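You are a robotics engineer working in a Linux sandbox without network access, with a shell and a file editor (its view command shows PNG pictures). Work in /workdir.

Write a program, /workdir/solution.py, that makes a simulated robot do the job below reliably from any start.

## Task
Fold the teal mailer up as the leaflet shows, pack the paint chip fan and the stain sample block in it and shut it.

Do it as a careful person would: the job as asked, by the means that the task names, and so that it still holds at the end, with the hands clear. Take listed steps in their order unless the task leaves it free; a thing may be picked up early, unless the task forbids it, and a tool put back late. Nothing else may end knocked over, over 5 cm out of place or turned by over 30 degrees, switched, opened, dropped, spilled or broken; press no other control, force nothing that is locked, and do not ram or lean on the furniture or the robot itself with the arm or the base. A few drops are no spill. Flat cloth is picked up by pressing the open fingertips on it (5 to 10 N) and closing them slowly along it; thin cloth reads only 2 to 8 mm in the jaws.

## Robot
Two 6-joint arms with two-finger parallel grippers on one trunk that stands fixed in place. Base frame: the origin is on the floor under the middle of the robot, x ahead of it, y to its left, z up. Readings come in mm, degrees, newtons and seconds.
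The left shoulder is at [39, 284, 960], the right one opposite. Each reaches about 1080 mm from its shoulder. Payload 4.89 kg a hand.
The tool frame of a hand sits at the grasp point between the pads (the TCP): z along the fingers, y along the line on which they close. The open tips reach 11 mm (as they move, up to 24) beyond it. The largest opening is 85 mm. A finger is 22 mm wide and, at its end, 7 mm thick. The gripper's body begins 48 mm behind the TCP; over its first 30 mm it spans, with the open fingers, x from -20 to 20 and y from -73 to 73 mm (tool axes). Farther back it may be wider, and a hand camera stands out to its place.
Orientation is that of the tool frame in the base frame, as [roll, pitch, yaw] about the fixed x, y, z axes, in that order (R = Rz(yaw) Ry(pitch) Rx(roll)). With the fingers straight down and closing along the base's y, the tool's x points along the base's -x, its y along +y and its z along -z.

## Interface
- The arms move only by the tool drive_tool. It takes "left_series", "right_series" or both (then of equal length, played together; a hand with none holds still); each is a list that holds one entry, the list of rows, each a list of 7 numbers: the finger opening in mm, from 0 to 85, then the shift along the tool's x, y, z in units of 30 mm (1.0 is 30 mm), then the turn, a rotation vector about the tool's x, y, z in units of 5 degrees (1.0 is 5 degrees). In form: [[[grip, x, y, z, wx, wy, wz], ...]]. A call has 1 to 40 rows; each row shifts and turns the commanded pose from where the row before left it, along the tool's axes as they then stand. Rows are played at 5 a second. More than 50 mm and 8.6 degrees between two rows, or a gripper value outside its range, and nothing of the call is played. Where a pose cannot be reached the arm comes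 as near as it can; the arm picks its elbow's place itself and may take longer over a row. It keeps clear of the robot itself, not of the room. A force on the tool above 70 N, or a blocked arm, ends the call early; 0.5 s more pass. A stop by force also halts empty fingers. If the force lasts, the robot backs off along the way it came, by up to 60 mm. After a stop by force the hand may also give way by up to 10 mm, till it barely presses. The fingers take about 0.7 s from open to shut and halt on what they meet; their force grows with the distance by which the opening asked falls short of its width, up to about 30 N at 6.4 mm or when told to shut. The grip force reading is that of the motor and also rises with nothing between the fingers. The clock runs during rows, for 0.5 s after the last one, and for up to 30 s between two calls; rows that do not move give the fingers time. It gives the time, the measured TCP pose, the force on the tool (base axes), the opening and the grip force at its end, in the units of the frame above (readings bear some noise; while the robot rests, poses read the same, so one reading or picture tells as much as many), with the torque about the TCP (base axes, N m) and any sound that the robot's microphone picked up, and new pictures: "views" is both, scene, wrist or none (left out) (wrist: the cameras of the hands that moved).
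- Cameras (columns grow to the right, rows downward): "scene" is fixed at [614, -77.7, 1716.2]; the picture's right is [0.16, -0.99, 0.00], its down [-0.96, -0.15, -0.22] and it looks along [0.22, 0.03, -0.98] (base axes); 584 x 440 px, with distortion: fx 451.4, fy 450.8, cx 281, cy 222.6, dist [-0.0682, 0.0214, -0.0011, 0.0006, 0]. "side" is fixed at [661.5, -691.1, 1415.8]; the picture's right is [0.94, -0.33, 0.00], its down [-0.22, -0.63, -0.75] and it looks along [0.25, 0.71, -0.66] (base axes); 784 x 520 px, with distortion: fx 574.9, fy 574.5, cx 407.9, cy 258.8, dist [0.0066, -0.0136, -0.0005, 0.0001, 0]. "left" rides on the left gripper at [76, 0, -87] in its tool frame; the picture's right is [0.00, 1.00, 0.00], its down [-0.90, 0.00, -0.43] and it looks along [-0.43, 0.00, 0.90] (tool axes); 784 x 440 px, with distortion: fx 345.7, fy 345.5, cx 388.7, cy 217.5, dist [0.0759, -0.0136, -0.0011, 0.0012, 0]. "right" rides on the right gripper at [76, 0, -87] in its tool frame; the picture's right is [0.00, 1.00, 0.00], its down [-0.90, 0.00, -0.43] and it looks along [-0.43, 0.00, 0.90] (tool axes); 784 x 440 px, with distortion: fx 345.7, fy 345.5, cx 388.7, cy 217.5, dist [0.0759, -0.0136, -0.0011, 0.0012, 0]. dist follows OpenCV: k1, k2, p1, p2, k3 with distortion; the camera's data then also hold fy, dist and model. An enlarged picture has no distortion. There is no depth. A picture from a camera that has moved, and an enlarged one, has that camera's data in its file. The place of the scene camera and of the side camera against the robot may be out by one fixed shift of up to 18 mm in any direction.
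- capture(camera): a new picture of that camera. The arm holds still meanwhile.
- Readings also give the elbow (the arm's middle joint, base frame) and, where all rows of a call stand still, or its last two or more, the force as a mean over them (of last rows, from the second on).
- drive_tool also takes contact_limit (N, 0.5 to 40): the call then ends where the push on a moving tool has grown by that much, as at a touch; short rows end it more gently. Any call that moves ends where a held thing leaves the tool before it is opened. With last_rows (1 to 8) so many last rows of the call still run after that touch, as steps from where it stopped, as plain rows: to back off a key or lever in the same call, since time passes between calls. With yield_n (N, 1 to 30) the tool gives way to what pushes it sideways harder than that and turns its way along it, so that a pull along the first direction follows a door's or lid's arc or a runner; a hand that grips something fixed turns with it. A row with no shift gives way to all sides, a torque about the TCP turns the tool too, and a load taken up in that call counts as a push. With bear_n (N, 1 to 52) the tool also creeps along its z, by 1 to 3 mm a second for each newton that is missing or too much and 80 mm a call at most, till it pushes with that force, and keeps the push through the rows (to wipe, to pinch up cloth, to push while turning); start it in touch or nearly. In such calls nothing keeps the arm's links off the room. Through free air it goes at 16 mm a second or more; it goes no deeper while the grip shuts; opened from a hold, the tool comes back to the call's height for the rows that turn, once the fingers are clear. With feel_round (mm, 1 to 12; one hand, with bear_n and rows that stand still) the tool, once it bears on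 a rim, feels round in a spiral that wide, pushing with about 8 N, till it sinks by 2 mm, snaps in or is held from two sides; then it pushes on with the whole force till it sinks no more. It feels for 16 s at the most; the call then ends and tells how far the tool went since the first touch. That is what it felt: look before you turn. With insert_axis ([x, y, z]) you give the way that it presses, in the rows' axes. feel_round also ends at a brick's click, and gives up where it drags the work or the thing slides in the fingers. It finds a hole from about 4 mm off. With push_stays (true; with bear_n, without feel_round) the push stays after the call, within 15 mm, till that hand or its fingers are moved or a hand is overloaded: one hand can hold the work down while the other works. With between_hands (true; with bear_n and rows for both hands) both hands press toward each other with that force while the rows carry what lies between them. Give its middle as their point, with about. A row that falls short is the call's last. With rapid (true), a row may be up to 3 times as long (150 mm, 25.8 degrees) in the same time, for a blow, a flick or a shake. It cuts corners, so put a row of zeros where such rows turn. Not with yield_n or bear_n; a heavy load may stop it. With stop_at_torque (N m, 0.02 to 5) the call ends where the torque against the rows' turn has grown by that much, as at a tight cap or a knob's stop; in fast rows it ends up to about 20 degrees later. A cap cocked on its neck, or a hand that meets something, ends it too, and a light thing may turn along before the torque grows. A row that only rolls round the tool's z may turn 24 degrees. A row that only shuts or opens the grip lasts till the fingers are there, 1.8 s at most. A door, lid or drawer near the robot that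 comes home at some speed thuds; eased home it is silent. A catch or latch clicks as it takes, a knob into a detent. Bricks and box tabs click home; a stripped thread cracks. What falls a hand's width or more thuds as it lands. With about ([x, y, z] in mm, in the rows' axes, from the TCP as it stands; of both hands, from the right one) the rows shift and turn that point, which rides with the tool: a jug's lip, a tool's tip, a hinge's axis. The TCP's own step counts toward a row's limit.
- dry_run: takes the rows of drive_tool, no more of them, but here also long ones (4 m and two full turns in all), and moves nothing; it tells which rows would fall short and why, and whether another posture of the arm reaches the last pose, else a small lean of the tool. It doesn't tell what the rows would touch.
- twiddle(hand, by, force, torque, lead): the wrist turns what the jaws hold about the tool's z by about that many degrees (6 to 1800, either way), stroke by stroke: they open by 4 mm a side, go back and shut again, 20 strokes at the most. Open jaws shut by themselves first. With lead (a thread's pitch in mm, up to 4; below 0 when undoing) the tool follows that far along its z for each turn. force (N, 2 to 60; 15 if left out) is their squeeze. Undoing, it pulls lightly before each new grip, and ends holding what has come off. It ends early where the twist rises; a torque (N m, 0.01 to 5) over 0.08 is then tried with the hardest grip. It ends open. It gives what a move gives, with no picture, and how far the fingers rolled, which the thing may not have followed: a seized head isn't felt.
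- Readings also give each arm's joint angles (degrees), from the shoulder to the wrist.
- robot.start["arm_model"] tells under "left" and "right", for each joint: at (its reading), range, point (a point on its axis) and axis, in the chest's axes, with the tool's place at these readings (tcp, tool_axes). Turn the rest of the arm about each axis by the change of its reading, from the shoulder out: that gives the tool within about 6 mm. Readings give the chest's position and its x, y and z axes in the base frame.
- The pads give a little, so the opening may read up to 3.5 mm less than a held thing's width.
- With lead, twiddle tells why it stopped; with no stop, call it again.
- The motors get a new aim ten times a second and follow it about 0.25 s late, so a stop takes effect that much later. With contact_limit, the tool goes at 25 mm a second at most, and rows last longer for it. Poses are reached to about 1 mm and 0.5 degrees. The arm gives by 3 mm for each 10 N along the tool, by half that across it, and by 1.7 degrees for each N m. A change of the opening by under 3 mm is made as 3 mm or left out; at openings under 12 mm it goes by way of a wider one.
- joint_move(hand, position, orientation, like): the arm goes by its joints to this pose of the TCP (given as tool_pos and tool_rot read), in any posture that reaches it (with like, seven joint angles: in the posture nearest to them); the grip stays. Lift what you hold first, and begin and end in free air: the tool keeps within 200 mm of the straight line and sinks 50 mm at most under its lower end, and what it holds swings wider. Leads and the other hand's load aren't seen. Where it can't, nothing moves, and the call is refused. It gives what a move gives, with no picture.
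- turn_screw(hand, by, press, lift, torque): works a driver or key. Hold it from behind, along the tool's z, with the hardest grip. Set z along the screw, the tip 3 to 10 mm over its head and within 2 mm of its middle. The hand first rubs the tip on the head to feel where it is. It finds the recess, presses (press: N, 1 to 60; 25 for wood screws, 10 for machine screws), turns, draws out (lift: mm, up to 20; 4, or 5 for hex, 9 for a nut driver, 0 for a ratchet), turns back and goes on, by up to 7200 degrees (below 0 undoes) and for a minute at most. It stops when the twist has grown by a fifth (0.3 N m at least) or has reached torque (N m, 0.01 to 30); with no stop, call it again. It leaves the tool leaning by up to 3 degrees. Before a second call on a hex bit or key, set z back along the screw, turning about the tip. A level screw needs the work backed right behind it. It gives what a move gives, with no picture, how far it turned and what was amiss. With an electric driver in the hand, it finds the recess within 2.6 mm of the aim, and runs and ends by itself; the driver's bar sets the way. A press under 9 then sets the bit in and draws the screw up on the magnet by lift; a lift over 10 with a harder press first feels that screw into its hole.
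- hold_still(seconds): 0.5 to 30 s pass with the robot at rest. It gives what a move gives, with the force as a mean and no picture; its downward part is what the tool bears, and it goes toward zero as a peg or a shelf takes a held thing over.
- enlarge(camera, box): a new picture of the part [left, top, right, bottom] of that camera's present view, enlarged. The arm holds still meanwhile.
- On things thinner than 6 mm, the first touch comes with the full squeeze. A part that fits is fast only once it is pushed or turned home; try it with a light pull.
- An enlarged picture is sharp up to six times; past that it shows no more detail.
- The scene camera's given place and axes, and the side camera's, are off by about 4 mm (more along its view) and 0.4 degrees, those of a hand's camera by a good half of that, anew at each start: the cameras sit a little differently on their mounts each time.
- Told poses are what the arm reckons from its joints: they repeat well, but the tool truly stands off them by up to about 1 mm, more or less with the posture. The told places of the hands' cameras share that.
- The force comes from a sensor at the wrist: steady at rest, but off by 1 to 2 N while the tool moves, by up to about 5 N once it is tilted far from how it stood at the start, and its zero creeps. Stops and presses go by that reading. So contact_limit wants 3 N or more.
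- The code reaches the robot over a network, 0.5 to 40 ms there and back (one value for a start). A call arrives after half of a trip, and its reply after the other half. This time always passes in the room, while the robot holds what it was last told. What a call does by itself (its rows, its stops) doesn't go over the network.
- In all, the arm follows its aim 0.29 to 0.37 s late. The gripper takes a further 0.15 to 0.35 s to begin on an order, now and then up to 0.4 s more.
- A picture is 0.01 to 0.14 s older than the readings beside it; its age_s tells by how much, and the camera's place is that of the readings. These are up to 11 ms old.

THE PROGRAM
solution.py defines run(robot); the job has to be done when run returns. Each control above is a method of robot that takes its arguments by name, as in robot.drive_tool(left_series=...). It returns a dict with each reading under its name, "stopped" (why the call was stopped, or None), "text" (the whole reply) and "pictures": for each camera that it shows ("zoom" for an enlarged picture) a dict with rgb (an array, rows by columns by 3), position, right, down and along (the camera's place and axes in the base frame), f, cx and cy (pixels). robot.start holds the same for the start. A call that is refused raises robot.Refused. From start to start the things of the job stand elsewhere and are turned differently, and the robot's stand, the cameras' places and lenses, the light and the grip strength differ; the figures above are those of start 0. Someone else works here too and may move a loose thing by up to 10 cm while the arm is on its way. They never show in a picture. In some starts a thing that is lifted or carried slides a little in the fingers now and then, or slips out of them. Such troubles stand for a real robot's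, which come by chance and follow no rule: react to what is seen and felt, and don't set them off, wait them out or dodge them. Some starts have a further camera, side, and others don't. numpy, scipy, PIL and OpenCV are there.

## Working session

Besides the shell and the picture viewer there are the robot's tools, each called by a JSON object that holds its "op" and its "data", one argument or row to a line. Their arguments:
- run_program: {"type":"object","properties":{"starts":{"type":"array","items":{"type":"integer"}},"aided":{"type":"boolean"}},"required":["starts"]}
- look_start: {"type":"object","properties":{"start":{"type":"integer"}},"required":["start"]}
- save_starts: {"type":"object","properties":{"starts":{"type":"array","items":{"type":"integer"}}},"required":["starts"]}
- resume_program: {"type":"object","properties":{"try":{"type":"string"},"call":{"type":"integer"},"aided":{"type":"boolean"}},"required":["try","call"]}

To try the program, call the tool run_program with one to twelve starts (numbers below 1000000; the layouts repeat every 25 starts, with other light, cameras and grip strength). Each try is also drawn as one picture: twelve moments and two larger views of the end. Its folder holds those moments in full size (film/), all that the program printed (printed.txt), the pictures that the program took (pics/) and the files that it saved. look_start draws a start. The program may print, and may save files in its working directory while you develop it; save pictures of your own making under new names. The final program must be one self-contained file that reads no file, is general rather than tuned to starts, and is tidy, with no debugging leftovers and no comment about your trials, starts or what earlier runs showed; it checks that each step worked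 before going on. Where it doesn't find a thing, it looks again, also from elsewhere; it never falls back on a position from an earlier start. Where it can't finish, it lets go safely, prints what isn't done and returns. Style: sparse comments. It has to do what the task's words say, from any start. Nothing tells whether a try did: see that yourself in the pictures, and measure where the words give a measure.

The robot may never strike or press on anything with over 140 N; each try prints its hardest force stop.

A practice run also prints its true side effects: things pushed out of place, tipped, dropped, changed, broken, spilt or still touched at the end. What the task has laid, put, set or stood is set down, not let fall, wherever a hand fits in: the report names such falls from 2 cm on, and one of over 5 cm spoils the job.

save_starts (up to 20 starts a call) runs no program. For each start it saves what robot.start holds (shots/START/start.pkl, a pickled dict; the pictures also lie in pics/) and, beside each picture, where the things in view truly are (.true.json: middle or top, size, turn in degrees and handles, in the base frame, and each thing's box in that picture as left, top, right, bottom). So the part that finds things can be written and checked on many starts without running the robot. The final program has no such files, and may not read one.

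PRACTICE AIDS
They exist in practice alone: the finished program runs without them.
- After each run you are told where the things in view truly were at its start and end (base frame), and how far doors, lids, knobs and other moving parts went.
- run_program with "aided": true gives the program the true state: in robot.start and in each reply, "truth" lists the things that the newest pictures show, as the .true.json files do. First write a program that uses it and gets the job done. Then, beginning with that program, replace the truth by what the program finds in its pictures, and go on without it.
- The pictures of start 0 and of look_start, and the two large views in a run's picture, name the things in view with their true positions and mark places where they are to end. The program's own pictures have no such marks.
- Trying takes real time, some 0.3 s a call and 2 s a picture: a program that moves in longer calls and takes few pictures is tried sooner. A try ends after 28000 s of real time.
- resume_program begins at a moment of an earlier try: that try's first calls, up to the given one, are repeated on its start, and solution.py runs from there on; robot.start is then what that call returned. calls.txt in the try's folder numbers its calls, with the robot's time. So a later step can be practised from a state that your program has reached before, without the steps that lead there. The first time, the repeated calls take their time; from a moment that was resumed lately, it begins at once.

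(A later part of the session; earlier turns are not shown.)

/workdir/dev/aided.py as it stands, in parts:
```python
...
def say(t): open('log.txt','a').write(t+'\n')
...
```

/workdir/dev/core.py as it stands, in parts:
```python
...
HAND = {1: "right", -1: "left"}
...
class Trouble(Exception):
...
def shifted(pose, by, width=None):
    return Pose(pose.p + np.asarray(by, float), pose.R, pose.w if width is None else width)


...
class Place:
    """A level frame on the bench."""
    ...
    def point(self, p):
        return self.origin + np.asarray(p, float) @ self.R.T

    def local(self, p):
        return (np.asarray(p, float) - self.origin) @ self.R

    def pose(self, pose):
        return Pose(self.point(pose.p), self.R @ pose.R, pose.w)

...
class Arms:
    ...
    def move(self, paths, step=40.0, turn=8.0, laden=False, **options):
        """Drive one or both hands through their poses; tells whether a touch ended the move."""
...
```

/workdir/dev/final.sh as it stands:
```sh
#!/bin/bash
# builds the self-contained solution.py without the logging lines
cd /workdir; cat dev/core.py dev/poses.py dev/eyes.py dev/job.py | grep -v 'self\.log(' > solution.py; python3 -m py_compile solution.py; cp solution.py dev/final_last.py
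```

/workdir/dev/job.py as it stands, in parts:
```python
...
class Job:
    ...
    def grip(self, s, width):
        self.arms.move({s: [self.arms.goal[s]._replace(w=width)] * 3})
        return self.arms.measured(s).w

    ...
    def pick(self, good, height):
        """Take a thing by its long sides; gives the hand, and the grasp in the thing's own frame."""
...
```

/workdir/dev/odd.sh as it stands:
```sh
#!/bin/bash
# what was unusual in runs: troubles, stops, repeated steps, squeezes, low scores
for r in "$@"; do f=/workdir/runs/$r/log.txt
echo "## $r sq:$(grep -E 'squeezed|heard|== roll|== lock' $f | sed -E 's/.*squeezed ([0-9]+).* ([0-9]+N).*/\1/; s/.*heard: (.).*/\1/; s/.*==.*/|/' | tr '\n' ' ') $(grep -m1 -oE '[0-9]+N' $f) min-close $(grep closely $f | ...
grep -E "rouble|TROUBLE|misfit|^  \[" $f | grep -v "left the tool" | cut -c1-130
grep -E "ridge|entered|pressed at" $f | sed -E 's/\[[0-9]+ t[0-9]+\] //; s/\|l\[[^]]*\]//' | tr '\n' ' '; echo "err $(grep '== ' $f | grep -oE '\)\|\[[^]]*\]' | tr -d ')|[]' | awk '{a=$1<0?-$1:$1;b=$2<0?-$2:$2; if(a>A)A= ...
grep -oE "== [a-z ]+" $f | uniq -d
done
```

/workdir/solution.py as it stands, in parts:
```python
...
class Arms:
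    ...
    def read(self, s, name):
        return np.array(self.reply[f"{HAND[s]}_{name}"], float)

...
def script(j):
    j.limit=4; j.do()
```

{"op": "run_program", "data": {
  "starts": [103,105,109,114,107,122],
  "aided": true
}}

```text
start 103: the program ran to its end; ended at 750 s after 284 calls; force stops 0; side effects: none; picture: runs/060_start103/film.png
truly, at the start (base frame, mm): teal mailer middle [781.0, -33.0, 723.0], turned -147.0 degrees; paint chip fan middle [835.0, 505.0, 731.0], turned -113.0 degrees; teal mailer inside top [783.0, -36.0, 725.0], turned -147.0 degrees; stain sample block middle [703.0, -248.0, 731.0], turned -84.0 degrees; teal mailer right inner wall middle [618.0, -137.0, 723.0], turned to -0.0 degrees (shut 90.0, open 0.0); teal mailer right wall top middle [646.0, -119.0, 723.0], turned to -0.0 degrees (shut 90.0, open 0.0); teal mailer right outer wall middle [676.0, -100.0, 723.0], turned to -0.0 degrees (shut 90.0, open 0.0); teal mailer right back ear middle [730.0, -162.0, 723.0], turned to 0.0 degrees (shut 90.0, open 0.0); teal mailer right front ear middle [642.0, -24.0, 723.0], turned to -0.0 degrees (shut 90.0, open 0.0); teal mailer right lid wing middle [781.0, -228.0, 723.0], turned to 0.0 degrees (shut 90.0, open 0.0); teal mailer front wall middle [737.0, 37.0, 723.0], turned to 0.0 degrees (shut 90.0, open 0.0); teal mailer back wall middle [826.0, -103.0, 723.0], turned to -0.0 degrees (shut 90.0, open 0.0); teal mailer left front ear middle [832.0, 97.0, 723.0], turned to -0.0 degrees (shut 90.0, open 0.0); teal mailer lid middle [870.0, -171.0, 723.0], turned to -0.0 degrees (shut 90.0, open 0.0)
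truly, at the end (base frame, mm): teal mailer middle [700.0, -2.0, 723.0], turned -91.0 degrees; paint chip fan middle [696.0, -1.0, 734.0], turned -92.0 degrees; teal mailer inside top [704.0, -3.0, 725.0], turned -91.0 degrees; stain sample block middle [696.0, 0.0, 751.0], turned -91.0 degrees; teal mailer left wall top middle [702.0, 88.0, 786.0], turned to 93.2 degrees (shut 90.0, open 0.0); teal mailer right wall top middle [699.0, -93.0, 786.0], turned to 92.8 degrees (shut 90.0, open 0.0); teal mailer left front ear middle [673.0, 88.0, 754.0], turned to 89.4 degrees (shut 90.0, open 0.0); teal mailer left outer wall middle [702.0, 91.0, 755.0], turned to 89.6 degrees (shut 90.0, open 0.0); teal mailer right front ear middle [670.0, -92.0, 754.0], turned to 89.4 degrees (shut 90.0, open 0.0); teal mailer left lid wing middle [703.0, 80.0, 761.0], turned to 89.0 degrees (shut 90.0, open 0.0); teal mailer left inner wall middle [702.0, 84.0, 755.0], turned to 86.1 degrees (shut 90.0, open 0.0); teal mailer right outer wall middle [699.0, -96.0, 755.0], turned to 89.6 degrees (shut 90.0, open 0.0); teal mailer right lid wing middle [701.0, -85.0, 761.0], turned to 89.0 degrees (shut 90.0, open 0.0); teal mailer right inner wall middle [699.0, -89.0, 756.0], turned to 86.5 degrees (shut 90.0, open 0.0); teal mailer left back ear middle [730.0, 87.0, 753.0], turned to 89.5 degrees (shut 90.0, open 0.0); teal mailer right back ear middle [727.0, -93.0, 753.0], turned to 89.5 degrees (shut 90.0, open 0.0)
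truly, parts that move: teal mailer right inner wall turns from 90 (shut) to 0 (open) degrees: -0 at the start, -1.3 to 108.3 on the way, 86.5 at the end; teal mailer right wall top turns from 90 (shut) to 0 (open) degrees: -0 at the start, -1.2 to 98.7 on the way, 92.8 at the end; teal mailer right outer wall turns from 90 (shut) to 0 (open) degrees: -0 at the start, -1.2 to 90.4 on the way, 89.6 at the end; teal mailer right back ear turns from 90 (shut) to 0 (open) degrees: 0 at the start, -9.7 to 127.8 on the way, 89.5 at the end; teal mailer right front ear turns from 90 (shut) to 0 (open) degrees: -0 at the start, -0 to 128.2 on the way, 89.4 at the end; teal mailer right lid wing turns from 90 (shut) to 0 (open) degrees: 0 at the start, 0 to 172 on the way, 89 at the end; teal mailer front wall turns from 90 (shut) to 0 (open) degrees: 0 at the start, 0 to 129.1 on the way, 89.3 at the end; teal mailer back wall turns from 90 (shut) to 0 (open) degrees: -0 at the start, -0 to 140.3 on the way, 91.1 at the end
DONE

start 105: the program ran to its end; ended at 793 s after 296 calls; force stops 0; side effects: none; picture: runs/060_start105/film.png
truly, at the start (base frame, mm): teal mailer middle [856.0, 154.0, 723.0], turned 114.0 degrees; paint chip fan middle [834.0, 437.0, 731.0], turned 104.0 degrees; teal mailer inside top [852.0, 153.0, 725.0], turned 114.0 degrees; stain sample block middle [739.0, -215.0, 731.0], turned 164.0 degrees; teal mailer right inner wall middle [777.0, 331.0, 723.0], turned to -0.0 degrees (shut 90.0, open 0.0); teal mailer right wall top middle [791.0, 300.0, 723.0], turned to -0.0 degrees (shut 90.0, open 0.0); teal mailer right back ear middle [736.0, 224.0, 723.0], turned to 0.0 degrees (shut 90.0, open 0.0); teal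 mailer right lid wing middle [663.0, 184.0, 723.0], turned to 0.0 degrees (shut 90.0, open 0.0); teal mailer right outer wall middle [805.0, 269.0, 723.0], turned to -0.0 degrees (shut 90.0, open 0.0); teal mailer right front ear middle [885.0, 290.0, 723.0], turned to -0.0 degrees (shut 90.0, open 0.0); teal mailer left lid wing middle [749.0, -8.0, 723.0], turned to 0.0 degrees (shut 90.0, open 0.0); teal mailer tuck flap middle [635.0, 56.0, 723.0], turned to -0.0 degrees (shut 90.0, open 0.0); teal mailer back wall middle [780.0, 121.0, 723.0], turned to -0.0 degrees (shut 90.0, open 0.0); teal mailer lid middle [706.0, 87.0, 723.0], turned to -0.0 degrees (shut 90.0, open 0.0); teal mailer left back ear middle [827.0, 18.0, 723.0], turned to 0.0 degrees (shut 90.0, open 0.0)
truly, at the end (base frame, mm): teal mailer middle [667.0, -1.0, 723.0], turned -93.0 degrees; paint chip fan middle [662.0, -2.0, 734.0], turned -94.0 degrees; stain sample block middle [663.0, 0.0, 751.0], turned -92.0 degrees; teal mailer left wall top middle [671.0, 89.0, 786.0], turned to 93.1 degrees (shut 90.0, open 0.0); teal mailer right wall top middle [662.0, -91.0, 786.0], turned to 92.6 degrees (shut 90.0, open 0.0); teal mailer left front ear middle [641.0, 90.0, 754.0], turned to 89.4 degrees (shut 90.0, open 0.0); teal mailer right front ear middle [633.0, -90.0, 754.0], turned to 89.4 degrees (shut 90.0, open 0.0); teal mailer left outer wall middle [671.0, 93.0, 755.0], turned to 89.6 degrees (shut 90.0, open 0.0); teal mailer left lid wing middle [672.0, 81.0, 761.0], turned to 89.0 degrees (shut 90.0, open 0.0); teal mailer left inner wall middle [670.0, 85.0, 755.0], turned to 86.3 degrees (shut 90.0, open 0.0); teal mailer right outer wall middle [662.0, -94.0, 755.0],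 turned to 89.6 degrees (shut 90.0, open 0.0); teal mailer right lid wing middle [664.0, -83.0, 761.0], turned to 89.0 degrees (shut 90.0, open 0.0); teal mailer right inner wall middle [663.0, -87.0, 756.0], turned to 86.8 degrees (shut 90.0, open 0.0); teal mailer left back ear middle [699.0, 88.0, 753.0], turned to 89.5 degrees (shut 90.0, open 0.0); teal mailer right back ear middle [691.0, -92.0, 753.0], turned to 89.5 degrees (shut 90.0, open 0.0); teal mailer lid middle [667.0, -1.0, 784.0], turned to 91.5 degrees (shut 90.0, open 0.0)
truly, parts that move: teal mailer right inner wall turns from 90 (shut) to 0 (open) degrees: -0 at the start, -0.9 to 104.8 on the way, 86.8 at the end; teal mailer right wall top turns from 90 (shut) to 0 (open) degrees: -0 at the start, -1.3 to 98.6 on the way, 92.6 at the end; teal mailer right back ear turns from 90 (shut) to 0 (open) degrees: 0 at the start, -10.5 to 127.5 on the way, 89.5 at the end; teal mailer right lid wing turns from 90 (shut) to 0 (open) degrees: 0 at the start, 0 to 172 on the way, 89 at the end; teal mailer right outer wall turns from 90 (shut) to 0 (open) degrees: -0 at the start, -1.4 to 90.4 on the way, 89.6 at the end; teal mailer right front ear turns from 90 (shut) to 0 (open) degrees: -0 at the start, -0 to 128.8 on the way, 89.4 at the end; teal mailer left lid wing turns from 90 (shut) to 0 (open) degrees: 0 at the start, 0 to 172 on the way, 89 at the end; teal mailer tuck flap turns from 90 (shut) to 0 (open) degrees: -0 at the start, -0 to 115.1 on the way, 88.1 at the end
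DONE

start 109: the program ran to its end; ended at 753 s after 280 calls; force stops 0; side effects: none; picture: runs/060_start109/film.png
truly, at the start (base frame, mm): teal mailer middle [749.0, -24.0, 723.0], turned -73.0 degrees; paint chip fan middle [683.0, 342.0, 731.0], turned 108.0 degrees; teal mailer inside top [752.0, -22.0, 725.0], turned -73.0 degrees; stain sample block middle [940.0, -289.0, 731.0], turned 67.0 degrees; teal mailer right front ear middle [703.0, -155.0, 723.0], turned to -0.0 degrees (shut 90.0, open 0.0); teal mailer right inner wall middle [805.0, -209.0, 723.0], turned to -0.0 degrees (shut 90.0, open 0.0); teal mailer right wall top middle [795.0, -177.0, 723.0], turned to -0.0 degrees (shut 90.0, open 0.0); teal mailer left inner wall middle [692.0, 162.0, 723.0], turned to -0.0 degrees (shut 90.0, open 0.0); teal mailer right outer wall middle [785.0, -143.0, 723.0], turned to -0.0 degrees (shut 90.0, open 0.0); teal mailer left wall top middle [702.0, 129.0, 723.0], turned to -0.0 degrees (shut 90.0, open 0.0); teal mailer front wall middle [669.0, -48.0, 723.0], turned to 0.0 degrees (shut 90.0, open 0.0); teal mailer left outer wall middle [712.0, 96.0, 723.0], turned to -0.0 degrees (shut 90.0, open 0.0); teal mailer left front ear middle [638.0, 60.0, 723.0], turned to -0.0 degrees (shut 90.0, open 0.0); teal mailer left back ear middle [794.0, 108.0, 723.0], turned to 0.0 degrees (shut 90.0, open 0.0); teal mailer right back ear middle [859.0, -108.0, 723.0], turned to 0.0 degrees (shut 90.0, open 0.0); teal mailer left lid wing middle [875.0, 125.0, 723.0], turned to 0.0 degrees (shut 90.0, open 0.0)
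truly, at the end (base frame, mm): teal mailer middle [672.0, -2.0, 723.0], turned -92.0 degrees; paint chip fan middle [668.0, -5.0, 734.0], turned 88.0 degrees; teal mailer inside top [676.0, -2.0, 725.0], turned -92.0 degrees; stain sample block middle [668.0, -2.0, 751.0], turned 88.0 degrees; teal mailer left wall top middle [674.0, 88.0, 786.0], turned to 93.0 degrees (shut 90.0, open 0.0); teal mailer right wall top middle [669.0, -92.0, 786.0], turned to 92.3 degrees (shut 90.0, open 0.0); teal mailer left front ear middle [645.0, 89.0, 754.0], turned to 89.4 degrees (shut 90.0, open 0.0); teal mailer right front ear middle [640.0, -91.0, 754.0], turned to 89.4 degrees (shut 90.0, open 0.0); teal mailer left outer wall middle [674.0, 92.0, 755.0], turned to 89.6 degrees (shut 90.0, open 0.0); teal mailer left lid wing middle [675.0, 80.0, 761.0], turned to 89.0 degrees (shut 90.0, open 0.0); teal mailer left inner wall middle [674.0, 84.0, 755.0], turned to 86.3 degrees (shut 90.0, open 0.0); teal mailer right outer wall middle [669.0, -95.0, 755.0], turned to 89.6 degrees (shut 90.0, open 0.0); teal mailer right lid wing middle [671.0, -84.0, 761.0], turned to 89.0 degrees (shut 90.0, open 0.0); teal mailer right inner wall middle [669.0, -88.0, 756.0], turned to 87.0 degrees (shut 90.0, open 0.0); teal mailer left back ear middle [702.0, 87.0, 753.0], turned to 89.5 degrees (shut 90.0, open 0.0); teal mailer right back ear middle [697.0, -93.0, 753.0], turned to 89.5 degrees (shut 90.0, open 0.0)
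truly, parts that move: teal mailer right front ear turns from 90 (shut) to 0 (open) degrees: -0 at the start, -0 to 124.5 on the way, 89.4 at the end; teal mailer right inner wall turns from 90 (shut) to 0 (open) degrees: -0 at the start, -1.3 to 107.4 on the way, 87 at the end; teal mailer right wall top turns from 90 (shut) to 0 (open) degrees: -0 at the start, -1.1 to 98.3 on the way, 92.3 at the end; teal mailer left inner wall turns from 90 (shut) to 0 (open) degrees: -0 at the start, -1.3 to 107.9 on the way, 86.3 at the end; teal mailer right outer wall turns from 90 (shut) to 0 (open) degrees: -0 at the start, -0 to 90.4 on the way, 89.6 at the end; teal mailer left wall top turns from 90 (shut) to 0 (open) degrees: -0 at the start, -1.2 to 99.5 on the way, 93 at the end; teal mailer front wall turns from 90 (shut) to 0 (open) degrees: 0 at the start, 0 to 128.8 on the way, 89.2 at the end; teal mailer left outer wall turns from 90 (shut) to 0 (open) degrees: -0 at the start, -0.9 to 90.4 on the way, 89.6 at the end
DONE

start 114: the program ran to its end; ended at 760 s after 282 calls; force stops 0; side effects: none; picture: runs/060_start114/film.png
truly, at the start (base frame, mm): teal mailer middle [779.0, 8.0, 723.0], turned -65.0 degrees; paint chip fan middle [899.0, 325.0, 731.0], turned 25.0 degrees; teal mailer inside top [783.0, 10.0, 725.0], turned -65.0 degrees; stain sample block middle [771.0, -309.0, 731.0], turned -180.0 degrees; teal mailer right front ear middle [753.0, -128.0, 723.0], turned to -0.0 degrees (shut 90.0, open 0.0); teal mailer front wall middle [704.0, -27.0, 723.0], turned to 0.0 degrees (shut 90.0, open 0.0); teal mailer left front ear middle [658.0, 76.0, 723.0], turned to -0.0 degrees (shut 90.0, open 0.0); teal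 mailer right outer wall middle [832.0, -105.0, 723.0], turned to -0.0 degrees (shut 90.0, open 0.0); teal mailer right wall top middle [847.0, -137.0, 723.0], turned to -0.0 degrees (shut 90.0, open 0.0)
truly, at the end (base frame, mm): teal mailer middle [720.0, -2.0, 723.0], turned -92.0 degrees; paint chip fan middle [716.0, 1.0, 734.0], turned 88.0 degrees; teal mailer inside top [724.0, -2.0, 725.0], turned -92.0 degrees; stain sample block middle [716.0, -2.0, 751.0], turned -92.0 degrees; teal mailer left wall top middle [722.0, 88.0, 786.0], turned to 93.2 degrees (shut 90.0, open 0.0); teal mailer right wall top middle [717.0, -92.0, 786.0], turned to 93.1 degrees (shut 90.0, open 0.0); teal mailer left front ear middle [693.0, 89.0, 754.0], turned to 89.4 degrees (shut 90.0, open 0.0); teal mailer left outer wall middle [722.0, 92.0, 755.0], turned to 89.6 degrees (shut 90.0, open 0.0); teal mailer right front ear middle [688.0, -91.0, 754.0], turned to 89.4 degrees (shut 90.0, open 0.0); teal mailer left lid wing middle [723.0, 81.0, 761.0], turned to 89.0 degrees (shut 90.0, open 0.0); teal mailer left inner wall middle [722.0, 85.0, 755.0], turned to 86.2 degrees (shut 90.0, open 0.0); teal mailer right outer wall middle [717.0, -95.0, 755.0], turned to 89.6 degrees (shut 90.0, open 0.0); teal mailer right lid wing middle [719.0, -84.0, 761.0], turned to 89.0 degrees (shut 90.0, open 0.0); teal mailer right inner wall middle [717.0, -88.0, 755.0], turned to 86.2 degrees (shut 90.0, open 0.0); teal mailer left back ear middle [750.0, 88.0, 753.0], turned to 89.5 degrees (shut 90.0, open 0.0); teal mailer right back ear middle [745.0, -93.0, 753.0], turned to 89.5 degrees (shut 90.0, open 0.0)
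truly, parts that move: teal mailer right front ear turns from 90 (shut) to 0 (open) degrees: -0 at the start, -0 to 125.1 on the way, 89.4 at the end; teal mailer front wall turns from 90 (shut) to 0 (open) degrees: 0 at the start, 0 to 128.3 on the way, 89.2 at the end; teal mailer left front ear turns from 90 (shut) to 0 (open) degrees: -0 at the start, -0 to 168.5 on the way, 89.4 at the end; teal mailer right outer wall turns from 90 (shut) to 0 (open) degrees: -0 at the start, -0 to 90.4 on the way, 89.6 at the end; teal mailer right wall top turns from 90 (shut) to 0 (open) degrees: -0 at the start, -1.2 to 98.3 on the way, 93.1 at the end; teal mailer left inner wall turns from 90 (shut) to 0 (open) degrees: -0 at the start, -1.3 to 106.5 on the way, 86.2 at the end; teal mailer left wall top turns from 90 (shut) to 0 (open) degrees: -0 at the start, -1.2 to 99.5 on the way, 93.2 at the end; teal mailer left outer wall turns from 90 (shut) to 0 (open) degrees: -0 at the start, -1.1 to 90.4 on the way, 89.6 at the end
DONE

start 107: the program ran to its end; ended at 702 s after 264 calls; force stops 0; side effects: none; picture: runs/060_start107/film.png
truly, at the start (base frame, mm): teal mailer middle [772.0, 188.0, 723.0], turned 152.0 degrees; paint chip fan middle [692.0, 413.0, 731.0], turned -173.0 degrees; teal mailer inside top [770.0, 185.0, 725.0], turned 152.0 degrees; stain sample block middle [766.0, -373.0, 731.0], turned 153.0 degrees; teal mailer right inner wall middle [601.0, 279.0, 723.0], turned to -0.0 degrees (shut 90.0, open 0.0); teal mailer right front ear middle [711.0, 313.0, 723.0], turned to -0.0 degrees (shut 90.0, open 0.0); teal mailer right wall top middle [631.0, 263.0, 723.0], turned to -0.0 degrees (shut 90.0, open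 0.0); teal mailer right outer wall middle [661.0, 247.0, 723.0], turned to -0.0 degrees (shut 90.0, open 0.0); teal mailer front wall middle [811.0, 262.0, 723.0], turned to 0.0 degrees (shut 90.0, open 0.0); teal mailer right back ear middle [634.0, 169.0, 723.0], turned to 0.0 degrees (shut 90.0, open 0.0); teal mailer tuck flap middle [659.0, -26.0, 723.0], turned to -0.0 degrees (shut 90.0, open 0.0); teal mailer lid middle [695.0, 43.0, 723.0], turned to -0.0 degrees (shut 90.0, open 0.0); teal mailer right lid wing middle [602.0, 92.0, 723.0], turned to 0.0 degrees (shut 90.0, open 0.0); teal mailer back wall middle [733.0, 115.0, 723.0], turned to -0.0 degrees (shut 90.0, open 0.0); teal mailer left lid wing middle [788.0, -6.0, 723.0], turned to 0.0 degrees (shut 90.0, open 0.0)
truly, at the end (base frame, mm): teal mailer middle [674.0, -2.0, 723.0], turned -91.0 degrees; paint chip fan middle [669.0, 0.0, 734.0], turned -92.0 degrees; teal mailer inside top [678.0, -2.0, 725.0], turned -91.0 degrees; stain sample block middle [669.0, -2.0, 751.0], turned 89.0 degrees; teal mailer left wall top middle [676.0, 88.0, 786.0], turned to 93.2 degrees (shut 90.0, open 0.0); teal mailer right wall top middle [671.0, -92.0, 786.0], turned to 93.1 degrees (shut 90.0, open 0.0); teal mailer left front ear middle [647.0, 89.0, 754.0], turned to 89.4 degrees (shut 90.0, open 0.0); teal mailer left outer wall middle [676.0, 92.0, 755.0], turned to 89.6 degrees (shut 90.0, open 0.0); teal mailer right front ear middle [642.0, -91.0, 754.0], turned to 89.4 degrees (shut 90.0, open 0.0); teal mailer left lid wing middle [677.0, 80.0, 761.0], turned to 89.0 degrees (shut 90.0, open 0.0); teal mailer left inner wall middle [676.0, 84.0, 755.0], turned to 86.1 degrees (shut 90.0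, open 0.0); teal mailer right outer wall middle [671.0, -95.0, 755.0], turned to 89.6 degrees (shut 90.0, open 0.0); teal mailer right lid wing middle [673.0, -84.0, 761.0], turned to 89.0 degrees (shut 90.0, open 0.0); teal mailer right inner wall middle [672.0, -88.0, 755.0], turned to 86.3 degrees (shut 90.0, open 0.0); teal mailer left back ear middle [704.0, 87.0, 753.0], turned to 89.5 degrees (shut 90.0, open 0.0); teal mailer right back ear middle [700.0, -93.0, 753.0], turned to 89.5 degrees (shut 90.0, open 0.0)
truly, parts that move: teal mailer right inner wall turns from 90 (shut) to 0 (open) degrees: -0 at the start, -1.2 to 106.7 on the way, 86.3 at the end; teal mailer right front ear turns from 90 (shut) to 0 (open) degrees: -0 at the start, -0.4 to 126.4 on the way, 89.4 at the end; teal mailer right wall top turns from 90 (shut) to 0 (open) degrees: -0 at the start, -1 to 98.3 on the way, 93.1 at the end; teal mailer right outer wall turns from 90 (shut) to 0 (open) degrees: -0 at the start, -1.4 to 90.4 on the way, 89.6 at the end; teal mailer front wall turns from 90 (shut) to 0 (open) degrees: 0 at the start, 0 to 129.8 on the way, 89.2 at the end; teal mailer right back ear turns from 90 (shut) to 0 (open) degrees: 0 at the start, -12.7 to 128.4 on the way, 89.5 at the end; teal mailer tuck flap turns from 90 (shut) to 0 (open) degrees: -0 at the start, -0 to 116.1 on the way, 88.1 at the end; teal mailer lid turns from 90 (shut) to 0 (open) degrees: -0 at the start, -46.5 to 91.4 on the way, 91.4 at the end
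DONE

start 122: the program ran to its end; ended at 716 s after 258 calls; force stops 0; side effects: none; picture: runs/060_start122/film.png
truly, at the start (base frame, mm): teal mailer middle [814.0, 236.0, 723.0], turned -52.0 degrees; paint chip fan middle [725.0, 543.0, 731.0], turned 0.0 degrees; teal mailer inside top [817.0, 238.0, 725.0], turned -52.0 degrees; stain sample block middle [830.0, -197.0, 731.0], turned 59.0 degrees; teal mailer right front ear middle [820.0, 97.0, 723.0], turned to -0.0 degrees (shut 90.0, open 0.0); teal mailer left inner wall middle [694.0, 388.0, 723.0], turned to -0.0 degrees (shut 90.0, open 0.0); teal mailer left wall top middle [715.0, 361.0, 723.0], turned to -0.0 degrees (shut 90.0, open 0.0); teal mailer left front ear middle [680.0, 274.0, 723.0], turned to -0.0 degrees (shut 90.0, open 0.0); teal mailer front wall middle [749.0, 184.0, 723.0], turned to 0.0 degrees (shut 90.0, open 0.0); teal mailer left outer wall middle [736.0, 334.0, 723.0], turned to -0.0 degrees (shut 90.0, open 0.0); teal mailer left back ear middle [808.0, 375.0, 723.0], turned to 0.0 degrees (shut 90.0, open 0.0); teal mailer right outer wall middle [891.0, 138.0, 723.0], turned to -0.0 degrees (shut 90.0, open 0.0); teal mailer right wall top middle [913.0, 110.0, 723.0], turned to -0.0 degrees (shut 90.0, open 0.0); teal mailer right inner wall middle [934.0, 84.0, 723.0], turned to -0.0 degrees (shut 90.0, open 0.0); teal mailer left lid wing middle [878.0, 420.0, 723.0], turned to 0.0 degrees (shut 90.0, open 0.0)
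truly, at the end (base frame, mm): teal mailer middle [673.0, 0.0, 723.0], turned -91.0 degrees; paint chip fan middle [669.0, -2.0, 734.0], turned -93.0 degrees; teal mailer inside top [677.0, 0.0, 725.0], turned -91.0 degrees; stain sample block middle [669.0, 1.0, 751.0], turned 88.0 degrees; teal mailer left wall top middle [675.0, 90.0, 786.0], turned to 93.4 degrees (shut 90.0, open 0.0); teal mailer right wall top middle [671.0, -90.0, 786.0], turned to 92.8 degrees (shut 90.0, open 0.0); teal mailer left front ear middle [646.0, 91.0, 754.0], turned to 89.4 degrees (shut 90.0, open 0.0); teal mailer left outer wall middle [675.0, 93.0, 755.0], turned to 89.6 degrees (shut 90.0, open 0.0); teal mailer left lid wing middle [677.0, 82.0, 761.0], turned to 89.0 degrees (shut 90.0, open 0.0); teal mailer right front ear middle [642.0, -89.0, 754.0], turned to 89.4 degrees (shut 90.0, open 0.0); teal mailer left inner wall middle [675.0, 86.0, 755.0], turned to 85.9 degrees (shut 90.0, open 0.0); teal mailer right outer wall middle [671.0, -94.0, 755.0], turned to 89.6 degrees (shut 90.0, open 0.0); teal mailer right lid wing middle [673.0, -82.0, 761.0], turned to 89.0 degrees (shut 90.0, open 0.0); teal mailer right inner wall middle [671.0, -86.0, 756.0], turned to 86.5 degrees (shut 90.0, open 0.0); teal mailer left back ear middle [704.0, 89.0, 753.0], turned to 89.5 degrees (shut 90.0, open 0.0); teal mailer right back ear middle [699.0, -91.0, 753.0], turned to 89.5 degrees (shut 90.0, open 0.0)
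truly, parts that move: teal mailer right front ear turns from 90 (shut) to 0 (open) degrees: -0 at the start, -0 to 126.7 on the way, 89.4 at the end; teal mailer left inner wall turns from 90 (shut) to 0 (open) degrees: -0 at the start, -1.1 to 110.3 on the way, 85.9 at the end; teal mailer left wall top turns from 90 (shut) to 0 (open) degrees: -0 at the start, -1 to 99.5 on the way, 93.4 at the end; teal mailer left front ear turns from 90 (shut) to 0 (open) degrees: -0 at the start, -0 to 170.3 on the way, 89.4 at the end; teal mailer front wall turns from 90 (shut) to 0 (open) degrees: 0 at the start, 0 to 129.4 on the way, 89.2 at the end; teal mailer left outer wall turns from 90 (shut) to 0 (open) degrees: -0 at the start, -1.4 to 90.4 on the way, 89.6 at the end; teal mailer left back ear turns from 90 (shut) to 0 (open) degrees: 0 at the start, -11.5 to 169.4 on the way, 89.5 at the end; teal mailer right outer wall turns from 90 (shut) to 0 (open) degrees: -0 at the start, -0 to 90.4 on the way, 89.6 at the end
DONE
```

```bash
cd /workdir; dev/odd.sh $(ls runs | grep '^060_')
```

```text
## 060_start103 sq:21 18 19 16 c 17 | 34 c |  30N min-close  0.64 tray  0.60  0.66 
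ridge|r[ 1 -4  2]|[0 0] -0 L=53 T=112 entered|[0 0] 0 L=64 T=108 pressed at -14.9|[0 0] -0  err 1 1 
## 060_start105 sq:34 c 20 | 33 17 c 17 |  21N min-close  0.61 tray  0.57  0.67 
ridge|r[ 2 -6  4]|[0 1] 1 L=54 T=115 entered|[0 1] 1 L=64 T=109 pressed at -14.6|[0 1] 0  err 1 1 
## 060_start107 sq:18 16 c 18 | 16 c |  30N min-close  0.58 tray  0.58  0.67 
ridge|r[-1 -5  3]|[0 0] 0 L=54 T=116 entered|[0 0] 0 L=64 T=111 pressed at -13.5|[0 0] -0  err 1 2 
## 060_start109 sq:16 c 18 | 17 c 18 |  35N min-close  0.59 tray  0.60  0.68 
ridge|r[ 0 -4  4]|[-1  0] -0 L=55 T=116 entered|[-1  0] -0 L=65 T=110 pressed at -12.8|[-1  0] -0  err 2 2 
## 060_start114 sq:16 c | 16 c 17 |  40N min-close  0.15 tray  0.63  0.69 
ridge|r[ 1 -4  3]|[-1 -1] 0 L=55 T=116 entered|[-1 -1] 0 L=65 T=111 pressed at -12.0|[-1 -1] -0  err 2 2 
## 060_start122 sq:18 22 c | 17 c |  34N min-close  0.58 tray  0.58  0.68 
ridge|[0 0] 1 L=55 T=116 entered|[0 0] 1 L=65 T=111 pressed at -14.3|[0 0] 0  err 1 2 
```

View /workdir/runs/060_start105/film.png

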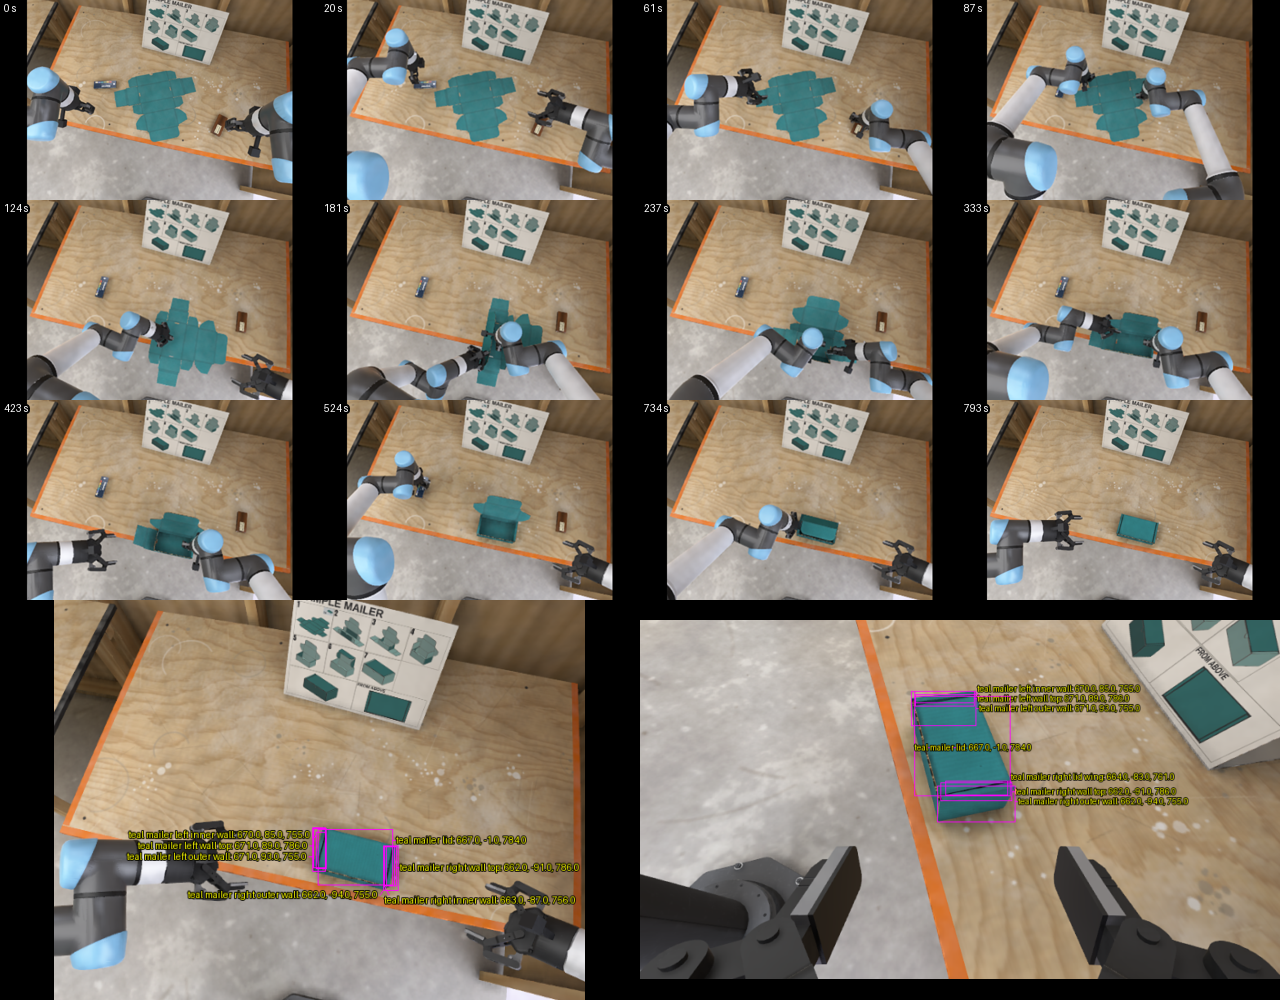

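```bash
cd /workdir; grep -E "closely|locate|went" runs/060_start114/log.txt | cut -c1-120; echo; grep -E "^\[.*went|left the tool" runs/060_start1*/log.txt | cut -c1-150 | head -20
```

```text
[10 t14] locate paint chip fan 0.51 err [-2. -1.] 0
[12 t20] closely paint chip fan 0.59 err [-0. -1.] 0
  (13) paint chip fan went 96 to z0
[14 t22] closely paint chip fan 0.15 err [12. -3.] 1
[16 t25] closely paint chip fan 0.18 err [20. -2.] 0
[19 t31] locate paint chip fan 0.54 err [-0. -2.] 0
[21 t37] closely paint chip fan 0.59 err [ 0. -1.] 0
[23 t39] closely paint chip fan 0.64 err [ 0. -1.] 0
  (27) paint chip fan went 19 to z13
  (28) paint chip fan went 13 to z0
[35 t62] locate paint chip fan 0.56 err [ 0. -2.] 0
[38 t65] locate stain sample block 0.72 err [-3.  0.] 0
[190 t483] closely paint chip fan 0.59 err [-2.  0.] 1
[192 t485] closely paint chip fan 0.63 err [-2.  0.] 1
  (196) paint chip fan went 386 to z77
  (197) paint chip fan went 44 to z33
  (198) paint chip fan went 15 to z18
  (199) paint chip fan went 15 to z3
[205 t517] closely stain sample block 0.72 err [-0.  1.] 0
[207 t519] closely stain sample block 0.74 err [-0.  1.] 1
  (211) stain sample block went 323 to z77
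  (212) stain sample block went 43 to z34

runs/060_start103/log.txt:  [104] stopped in row 2 (right hand): the held thing left the tool; the comma
runs/060_start103/log.txt:  [106] stopped in row 2 (right hand): the held thing left the tool; the comma
runs/060_start103/log.txt:  [111] stopped in row 5 (right hand): the held thing left the tool; the comma
runs/060_start103/log.txt:  [161] stopped in row 5 (left hand): the held thing left the tool; the comman
runs/060_start103/log.txt:  [166] stopped in row 2 (left hand): the held thing left the tool; the comman
runs/060_start105/log.txt:  [116] stopped in row 4 (right hand): the held thing left the tool; the comma
runs/060_start105/log.txt:  [123] stopped in row 2 (right hand): the held thing left the tool; the comma
runs/060_start105/log.txt:  [173] stopped in row 2 (left hand): the held thing left the tool; the comman
runs/060_start107/log.txt:  [88] stopped in row 2 (right hand): the held thing left the tool; the comma
runs/060_start107/log.txt:  [90] stopped in row 2 (right hand): the held thing left the tool; the comma
runs/060_start107/log.txt:  [91] stopped in row 1 (right hand): the held thing left the tool; the comma
runs/060_start107/log.txt:  [143] stopped in row 2 (left hand): the held thing left the tool; the comman
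runs/060_start107/log.txt:  [145] stopped in row 2 (left hand): the held thing left the tool; the comman
runs/060_start107/log.txt:  [147] stopped in row 2 (left hand): the held thing left the tool; the comman
runs/060_start109/log.txt:  [105] stopped in row 2 (right hand): the held thing left the tool; the comma
runs/060_start109/log.txt:  [107] stopped in row 2 (right hand): the held thing left the tool; the comma
runs/060_start109/log.txt:  [155] stopped in row 2 (left hand): the held thing left the tool; the comman
runs/060_start109/log.txt:  [157] stopped in row 2 (left hand): the held thing left the tool; the comman
runs/060_start114/log.txt:  [114] stopped in row 2 (right hand): the held thing left the tool; the comma
runs/060_start114/log.txt:  [161] stopped in row 2 (left hand): the held thing left the tool; the comman
```

```bash
cd /workdir; dev/final.sh; python3 - <<'E'
import ast,re
src=open('solution.py').read(); t=ast.parse(src)
names=[n.id for n in ast.walk(t) if isinstance(n,ast.Name) and isinstance(n.ctx,ast.Load)]+[n.attr for n in ast.walk(t) if isinstance(n,ast.Attribute) and isinstance(n.ctx,ast.Load)]
for n in ast.walk(t):
    if isinstance(n,(ast.FunctionDef,ast.ClassDef)) and n.name not in names: print('unused def',n.name)
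    if isinstance(n,ast.Attribute) and isinstance(n.ctx,ast.Store) and n.attr not in names: print('unused attr',n.attr)
    if isinstance(n,ast.FunctionDef):
        loads={m.id for m in ast.walk(n) if isinstance(m,ast.Name) and isinstance(m.ctx,ast.Load)}
        for m in ast.walk(n):
            if isinstance(m,ast.Name) and isinstance(m.ctx,ast.Store) and m.id not in loads and m.id!='_': print('unused local',n.name,m.id)
        for a in n.args.args:
            if a.arg not in loads and a.arg!='self': print('unused arg',n.name,a.arg)
for n in t.body:
    if isinstance(n,ast.Assign):
        for m in ast.walk(n.targets[0]):
            if isinstance(m,ast.Name) and m.id not in names: print('unused global',m.id)
    if isinstance(n,(ast.Import,ast.ImportFrom)):
        for a in n.names:
            if (a.asname or a.name) not in names: print('unused import',a.name)
print([ (i+1,len(l)) for i,l in enumerate(src.split('\n')) if len(l)>124])
print(len(src.split('\n')), re.findall(r'verbose|truth|pickle|open\(|log\(',src))
E
```

```text
unused def run
unused def __init__
unused def __init__
unused def __init__
unused def __init__
unused local in_tray place
[(487, 129), (505, 126), (577, 132), (590, 126), (838, 131), (977, 125), (985, 125), (1137, 130)]
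1183 []
```

```bash
cd /workdir; awk 'length>122 {print NR": "$0}' solution.py
```

```text
353:     return tips_at((inner + outer) / 2, aim(Z - across * across[2], s * np.cross(across, Z)), np.linalg.norm(outer - inner))
487:         rays = np.dstack([*np.indices(self.seen.shape)[::-1], np.ones(self.seen.shape)]) @ np.linalg.inv(self.lens).T @ self.axes
505:         return self.covered(self.project(place.point(SLABS[name] @ R.T + t)) for name, (R, t) in panel_frames(angles).items())
577:         return (sum(np.count_nonzero(np.where(model, view.background, patch)) for view, model, patch in zip(views, models, patches))
590:             best[name] = min(values[(values > -45) & (values < 135)], key=lambda a: cost(place, {**best, name: a}), default=0)
659:         corners = [(a * (good.length / 2 + 4), b * (good.width / 2 + 4), GOOD_HEIGHT) for a in (-1, 0, 1) for b in (-1, 1)]
838:         for x, y, enough in ((0, 260, 0.38), (-20, 380, 0.34), (110, 300, 0.3), (-70, 200, 0.3), (130, 380, 0.28), (0, 260, 0.22)):
884:         spots = [Place([self.edge + x, -s * y, self.bench], 180) for x in range(130, 291, 40) for y in range(330, 471, 20)]
965:         self.go({-m: [under_front(m, fold) for fold in span(125, 60, 12)] + [drawn_back(under_front(m, 55), 50)]}, step=14)
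977:         self.arms.move({s: [place.pose(upright) for place in self.box.way_to(self.lid_away())]}, step=15, turn=6, laden=True)
985:         self.go({s: [at_ear(wall, s, np.interp(bend, [-12, 20], [fold, 90]), bend) for bend in span(-12, most, 10)]}, step=9)
1137:         self.go({1: [over_ridge(1, *angles) for angles in ((lid, 57), (46, 64), (46, 80), (47, 100), (48, 118))]}, step=6, turn=4)
```

```bash
cd /workdir; grep -lE "not where it was seen" runs/*/log.txt; echo ---; for f in runs/0[3-6]*/log.txt; do grep -HE "went [0-9]+ to z-?[01]$" $f | awk '{n=$(NF-2); if(n>25) print}' ; done | sed 's#runs/##; s#/log.txt:##' | cut -c1-90; echo ---; grep -HE "trouble" runs/0[4-6]*/log.txt | sed 's#runs/##; s#/log.txt:##' | cut -c1-140
```

```text
---
040_start7  (179) stain sample block went 90 to z0
051_start0  (226) stain sample block went 98 to z0
051_start1  (18) paint chip fan went 110 to z0
051_start8  (196) stain sample block went 92 to z0
057_start17  (18) paint chip fan went 63 to z0
060_start114  (13) paint chip fan went 96 to z0
---
040_start15[14 t19] trouble stopped in row 10 (left hand): the arm was blocked (arm near the other arm); the commanded pose is now the measu
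040_start7[180 t461] trouble the fingers landed on something beside the stain sample block|[-1 -2] -0 
040_start7[195 t490] trouble stopped in row 5 (right hand): the held thing left the tool; the commanded pose is now the measured one|[-1 -2]
041_start23[101 t260] trouble x|[-5  0] -0 F=85 rT=96 rI=63
050_start15[31 t65] trouble the left hand missed its hold|r[-1  3 38]|[-1  0] -0 
051_start0[215 t520] trouble stopped in row 5 (right hand): the held thing left the tool; the commanded pose is now the measured one|[0 0] -
051_start1[18 t30] trouble stopped in row 11 (left hand): the held thing left the tool; the commanded pose is now the measured one|[ 1 -1] -
052_start15[31 t65] trouble the left hand missed its hold|r[ 0  3 38]|[-1  0] -0 
057_start10[255 t701] trouble found nothing under the fingers|r[0 3 8]|l[-1  2 21]|[-1  1] 0 
057_start17[18 t31] trouble stopped in row 15 (left hand): the held thing left the tool; the commanded pose is now the measured one|l[0 0 5]
058_start18[24 t34] trouble stopped in row 6 (right hand): the held thing left the tool; the commanded pose is now the measured one|[1 1] -0
058_start18[70 t146] trouble the left hand fell short of its pose|r[-3  3 37]|l[-4  0 -4]|[ 2 -2] -0 B=64 L=-20
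```

```bash
cd /workdir; grep -E "== (slide the tray|pack)" runs/060_start122/log.txt | cut -c1-80
cat > dev/drop.py <<'E'
def drop_at(j, plan):
    """lets a good go at a given distance from the tray's middle, as a slip would"""
    real=j.pack
    def pack(good,floor):
        if not plan.get(good.name): return real(good,floor)
        u=plan[good.name].pop(0)
        s,grasp=j.pick(good,2.5); start=j.goods[good]
        yaw=j.box.yaw+180*round((start.yaw-j.box.yaw)/180)
        held=lambda x,z: Place(j.box.point([s*x,0,z]),yaw).pose(grasp)
        j.arms.move({s:[shifted(start.pose(grasp),Z*25),held(240,25),held(175,78),held(u,78)]},step=20,turn=6,laden=True)
        j.grip(s,good.width+14); j.robot.hold_still(seconds=1)
        j.robot.capture(camera=HAND[s]); t=j.robot.ALL[good.name]; say(f"dropped at {u}: {j.box.local(t['centre'])} {({k:v for k,v in t.items() if k not in('name','centre','box')})}")
        raise Trouble('slip')
    j.pack=pack
E
cat > dev/mkd.sh <<'E'
#!/bin/bash
cd /workdir; cat dev/core.py dev/poses.py dev/eyes.py dev/job.py dev/aided.py dev/drop.py > solution.py
printf 'def script(j):\n' >> solution.py; echo "$1" | sed 's/^/    /' >> solution.py; python3 -m py_compile solution.py
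E
chmod +x dev/mkd.sh
```

```text
[164 t433] == slide the tray onto the bench (off [ 1 -1] -0; )|[0 0] 0 
[179 t468] == pack the paint chip fan (off [0 4] 0; )|[0 0] 0 
[194 t504] == pack the stain sample block (off [-1  6] -1; )|[0 0] 0 
```

```bash
cd /workdir; dev/mkd.sh "resume(j,'060_start122',164,'pack the paint'); j.stop='fold the right wing'; j.limit=4; drop_at(j,{FAN.name:[60]}); j.do()"
```

```text
(no output)
```

{"op": "resume_program", "data": {
  "try": "060_start122",
  "call": 164,
  "aided": true
}}

```text
start 122: the program ran to its end; ended at 514 s after 38 calls; force stops 0; side effects: paint chip fan was let fall 4 cm into its place; picture: runs/061_start122/film.png
truly, at the start (base frame, mm): teal mailer middle [814.0, 236.0, 723.0], turned -52.0 degrees; paint chip fan middle [725.0, 543.0, 731.0], turned 0.0 degrees; teal mailer inside top [817.0, 238.0, 725.0], turned -52.0 degrees; stain sample block middle [830.0, -197.0, 731.0], turned 59.0 degrees; teal mailer right front ear middle [820.0, 97.0, 723.0], turned to -0.0 degrees (shut 90.0, open 0.0); teal mailer left inner wall middle [694.0, 388.0, 723.0], turned to -0.0 degrees (shut 90.0, open 0.0); teal mailer left wall top middle [715.0, 361.0, 723.0], turned to -0.0 degrees (shut 90.0, open 0.0); teal mailer left front ear middle [680.0, 274.0, 723.0], turned to -0.0 degrees (shut 90.0, open 0.0); teal mailer front wall middle [749.0, 184.0, 723.0], turned to 0.0 degrees (shut 90.0, open 0.0); teal mailer left outer wall middle [736.0, 334.0, 723.0], turned to -0.0 degrees (shut 90.0, open 0.0); teal mailer left back ear middle [808.0, 375.0, 723.0], turned to 0.0 degrees (shut 90.0, open 0.0); teal mailer right outer wall middle [891.0, 138.0, 723.0], turned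 to -0.0 degrees (shut 90.0, open 0.0); teal mailer right wall top middle [913.0, 110.0, 723.0], turned to -0.0 degrees (shut 90.0, open 0.0); teal mailer right inner wall middle [934.0, 84.0, 723.0], turned to -0.0 degrees (shut 90.0, open 0.0); teal mailer left lid wing middle [878.0, 420.0, 723.0], turned to 0.0 degrees (shut 90.0, open 0.0)
truly, at the end (base frame, mm): teal mailer middle [671.0, 0.0, 723.0], turned -90.0 degrees; paint chip fan middle [667.0, 45.0, 768.0], turned -90.0 degrees; teal mailer inside top [675.0, 0.0, 725.0], turned -90.0 degrees; stain sample block middle [671.0, -2.0, 761.0], turned 90.0 degrees; teal mailer left lid wing middle [739.0, 105.0, 834.0], turned to 8.1 degrees (shut 90.0, open 0.0); teal mailer right lid wing middle [742.0, -105.0, 833.0], turned to -0.2 degrees (shut 90.0, open 0.0); teal mailer left wall top middle [671.0, 90.0, 786.0], turned to 93.4 degrees (shut 90.0, open 0.0); teal mailer right wall top middle [672.0, -91.0, 786.0], turned to 92.9 degrees (shut 90.0, open 0.0); teal mailer left outer wall middle [671.0, 93.0, 755.0], turned to 89.6 degrees (shut 90.0, open 0.0); teal mailer left front ear middle [642.0, 90.0, 754.0], turned to 89.4 degrees (shut 90.0, open 0.0); teal mailer right outer wall middle [672.0, -94.0, 755.0], turned to 89.6 degrees (shut 90.0, open 0.0); teal mailer right front ear middle [642.0, -91.0, 754.0], turned to 89.4 degrees (shut 90.0, open 0.0); teal mailer left inner wall middle [671.0, 86.0, 755.0], turned to 85.9 degrees (shut 90.0, open 0.0); teal mailer right inner wall middle [672.0, -87.0, 756.0], turned to 86.4 degrees (shut 90.0, open 0.0); teal mailer tuck flap middle [771.0, 0.0, 905.0], turned to 0.1 degrees (shut 90.0, open 0.0); teal mailer left back ear middle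 [700.0, 90.0, 754.0], turned to 89.4 degrees (shut 90.0, open 0.0)
truly, parts that move: teal mailer right front ear turns from 90 (shut) to 0 (open) degrees: -0 at the start, -0 to 126.7 on the way, 89.4 at the end; teal mailer left inner wall turns from 90 (shut) to 0 (open) degrees: -0 at the start, -1.1 to 110.3 on the way, 85.9 at the end; teal mailer left wall top turns from 90 (shut) to 0 (open) degrees: -0 at the start, -1 to 99.5 on the way, 93.4 at the end; teal mailer left front ear turns from 90 (shut) to 0 (open) degrees: -0 at the start, -0 to 170.3 on the way, 89.4 at the end; teal mailer front wall turns from 90 (shut) to 0 (open) degrees: 0 at the start, 0 to 129.4 on the way, 89.3 at the end; teal mailer left outer wall turns from 90 (shut) to 0 (open) degrees: -0 at the start, -1.4 to 90.4 on the way, 89.6 at the end; teal mailer left back ear turns from 90 (shut) to 0 (open) degrees: 0 at the start, -11.5 to 169.4 on the way, 89.4 at the end; teal mailer right outer wall turns from 90 (shut) to 0 (open) degrees: -0 at the start, -0 to 90.4 on the way, 89.6 at the end
TROUBLE pack the stain sample block stop
```

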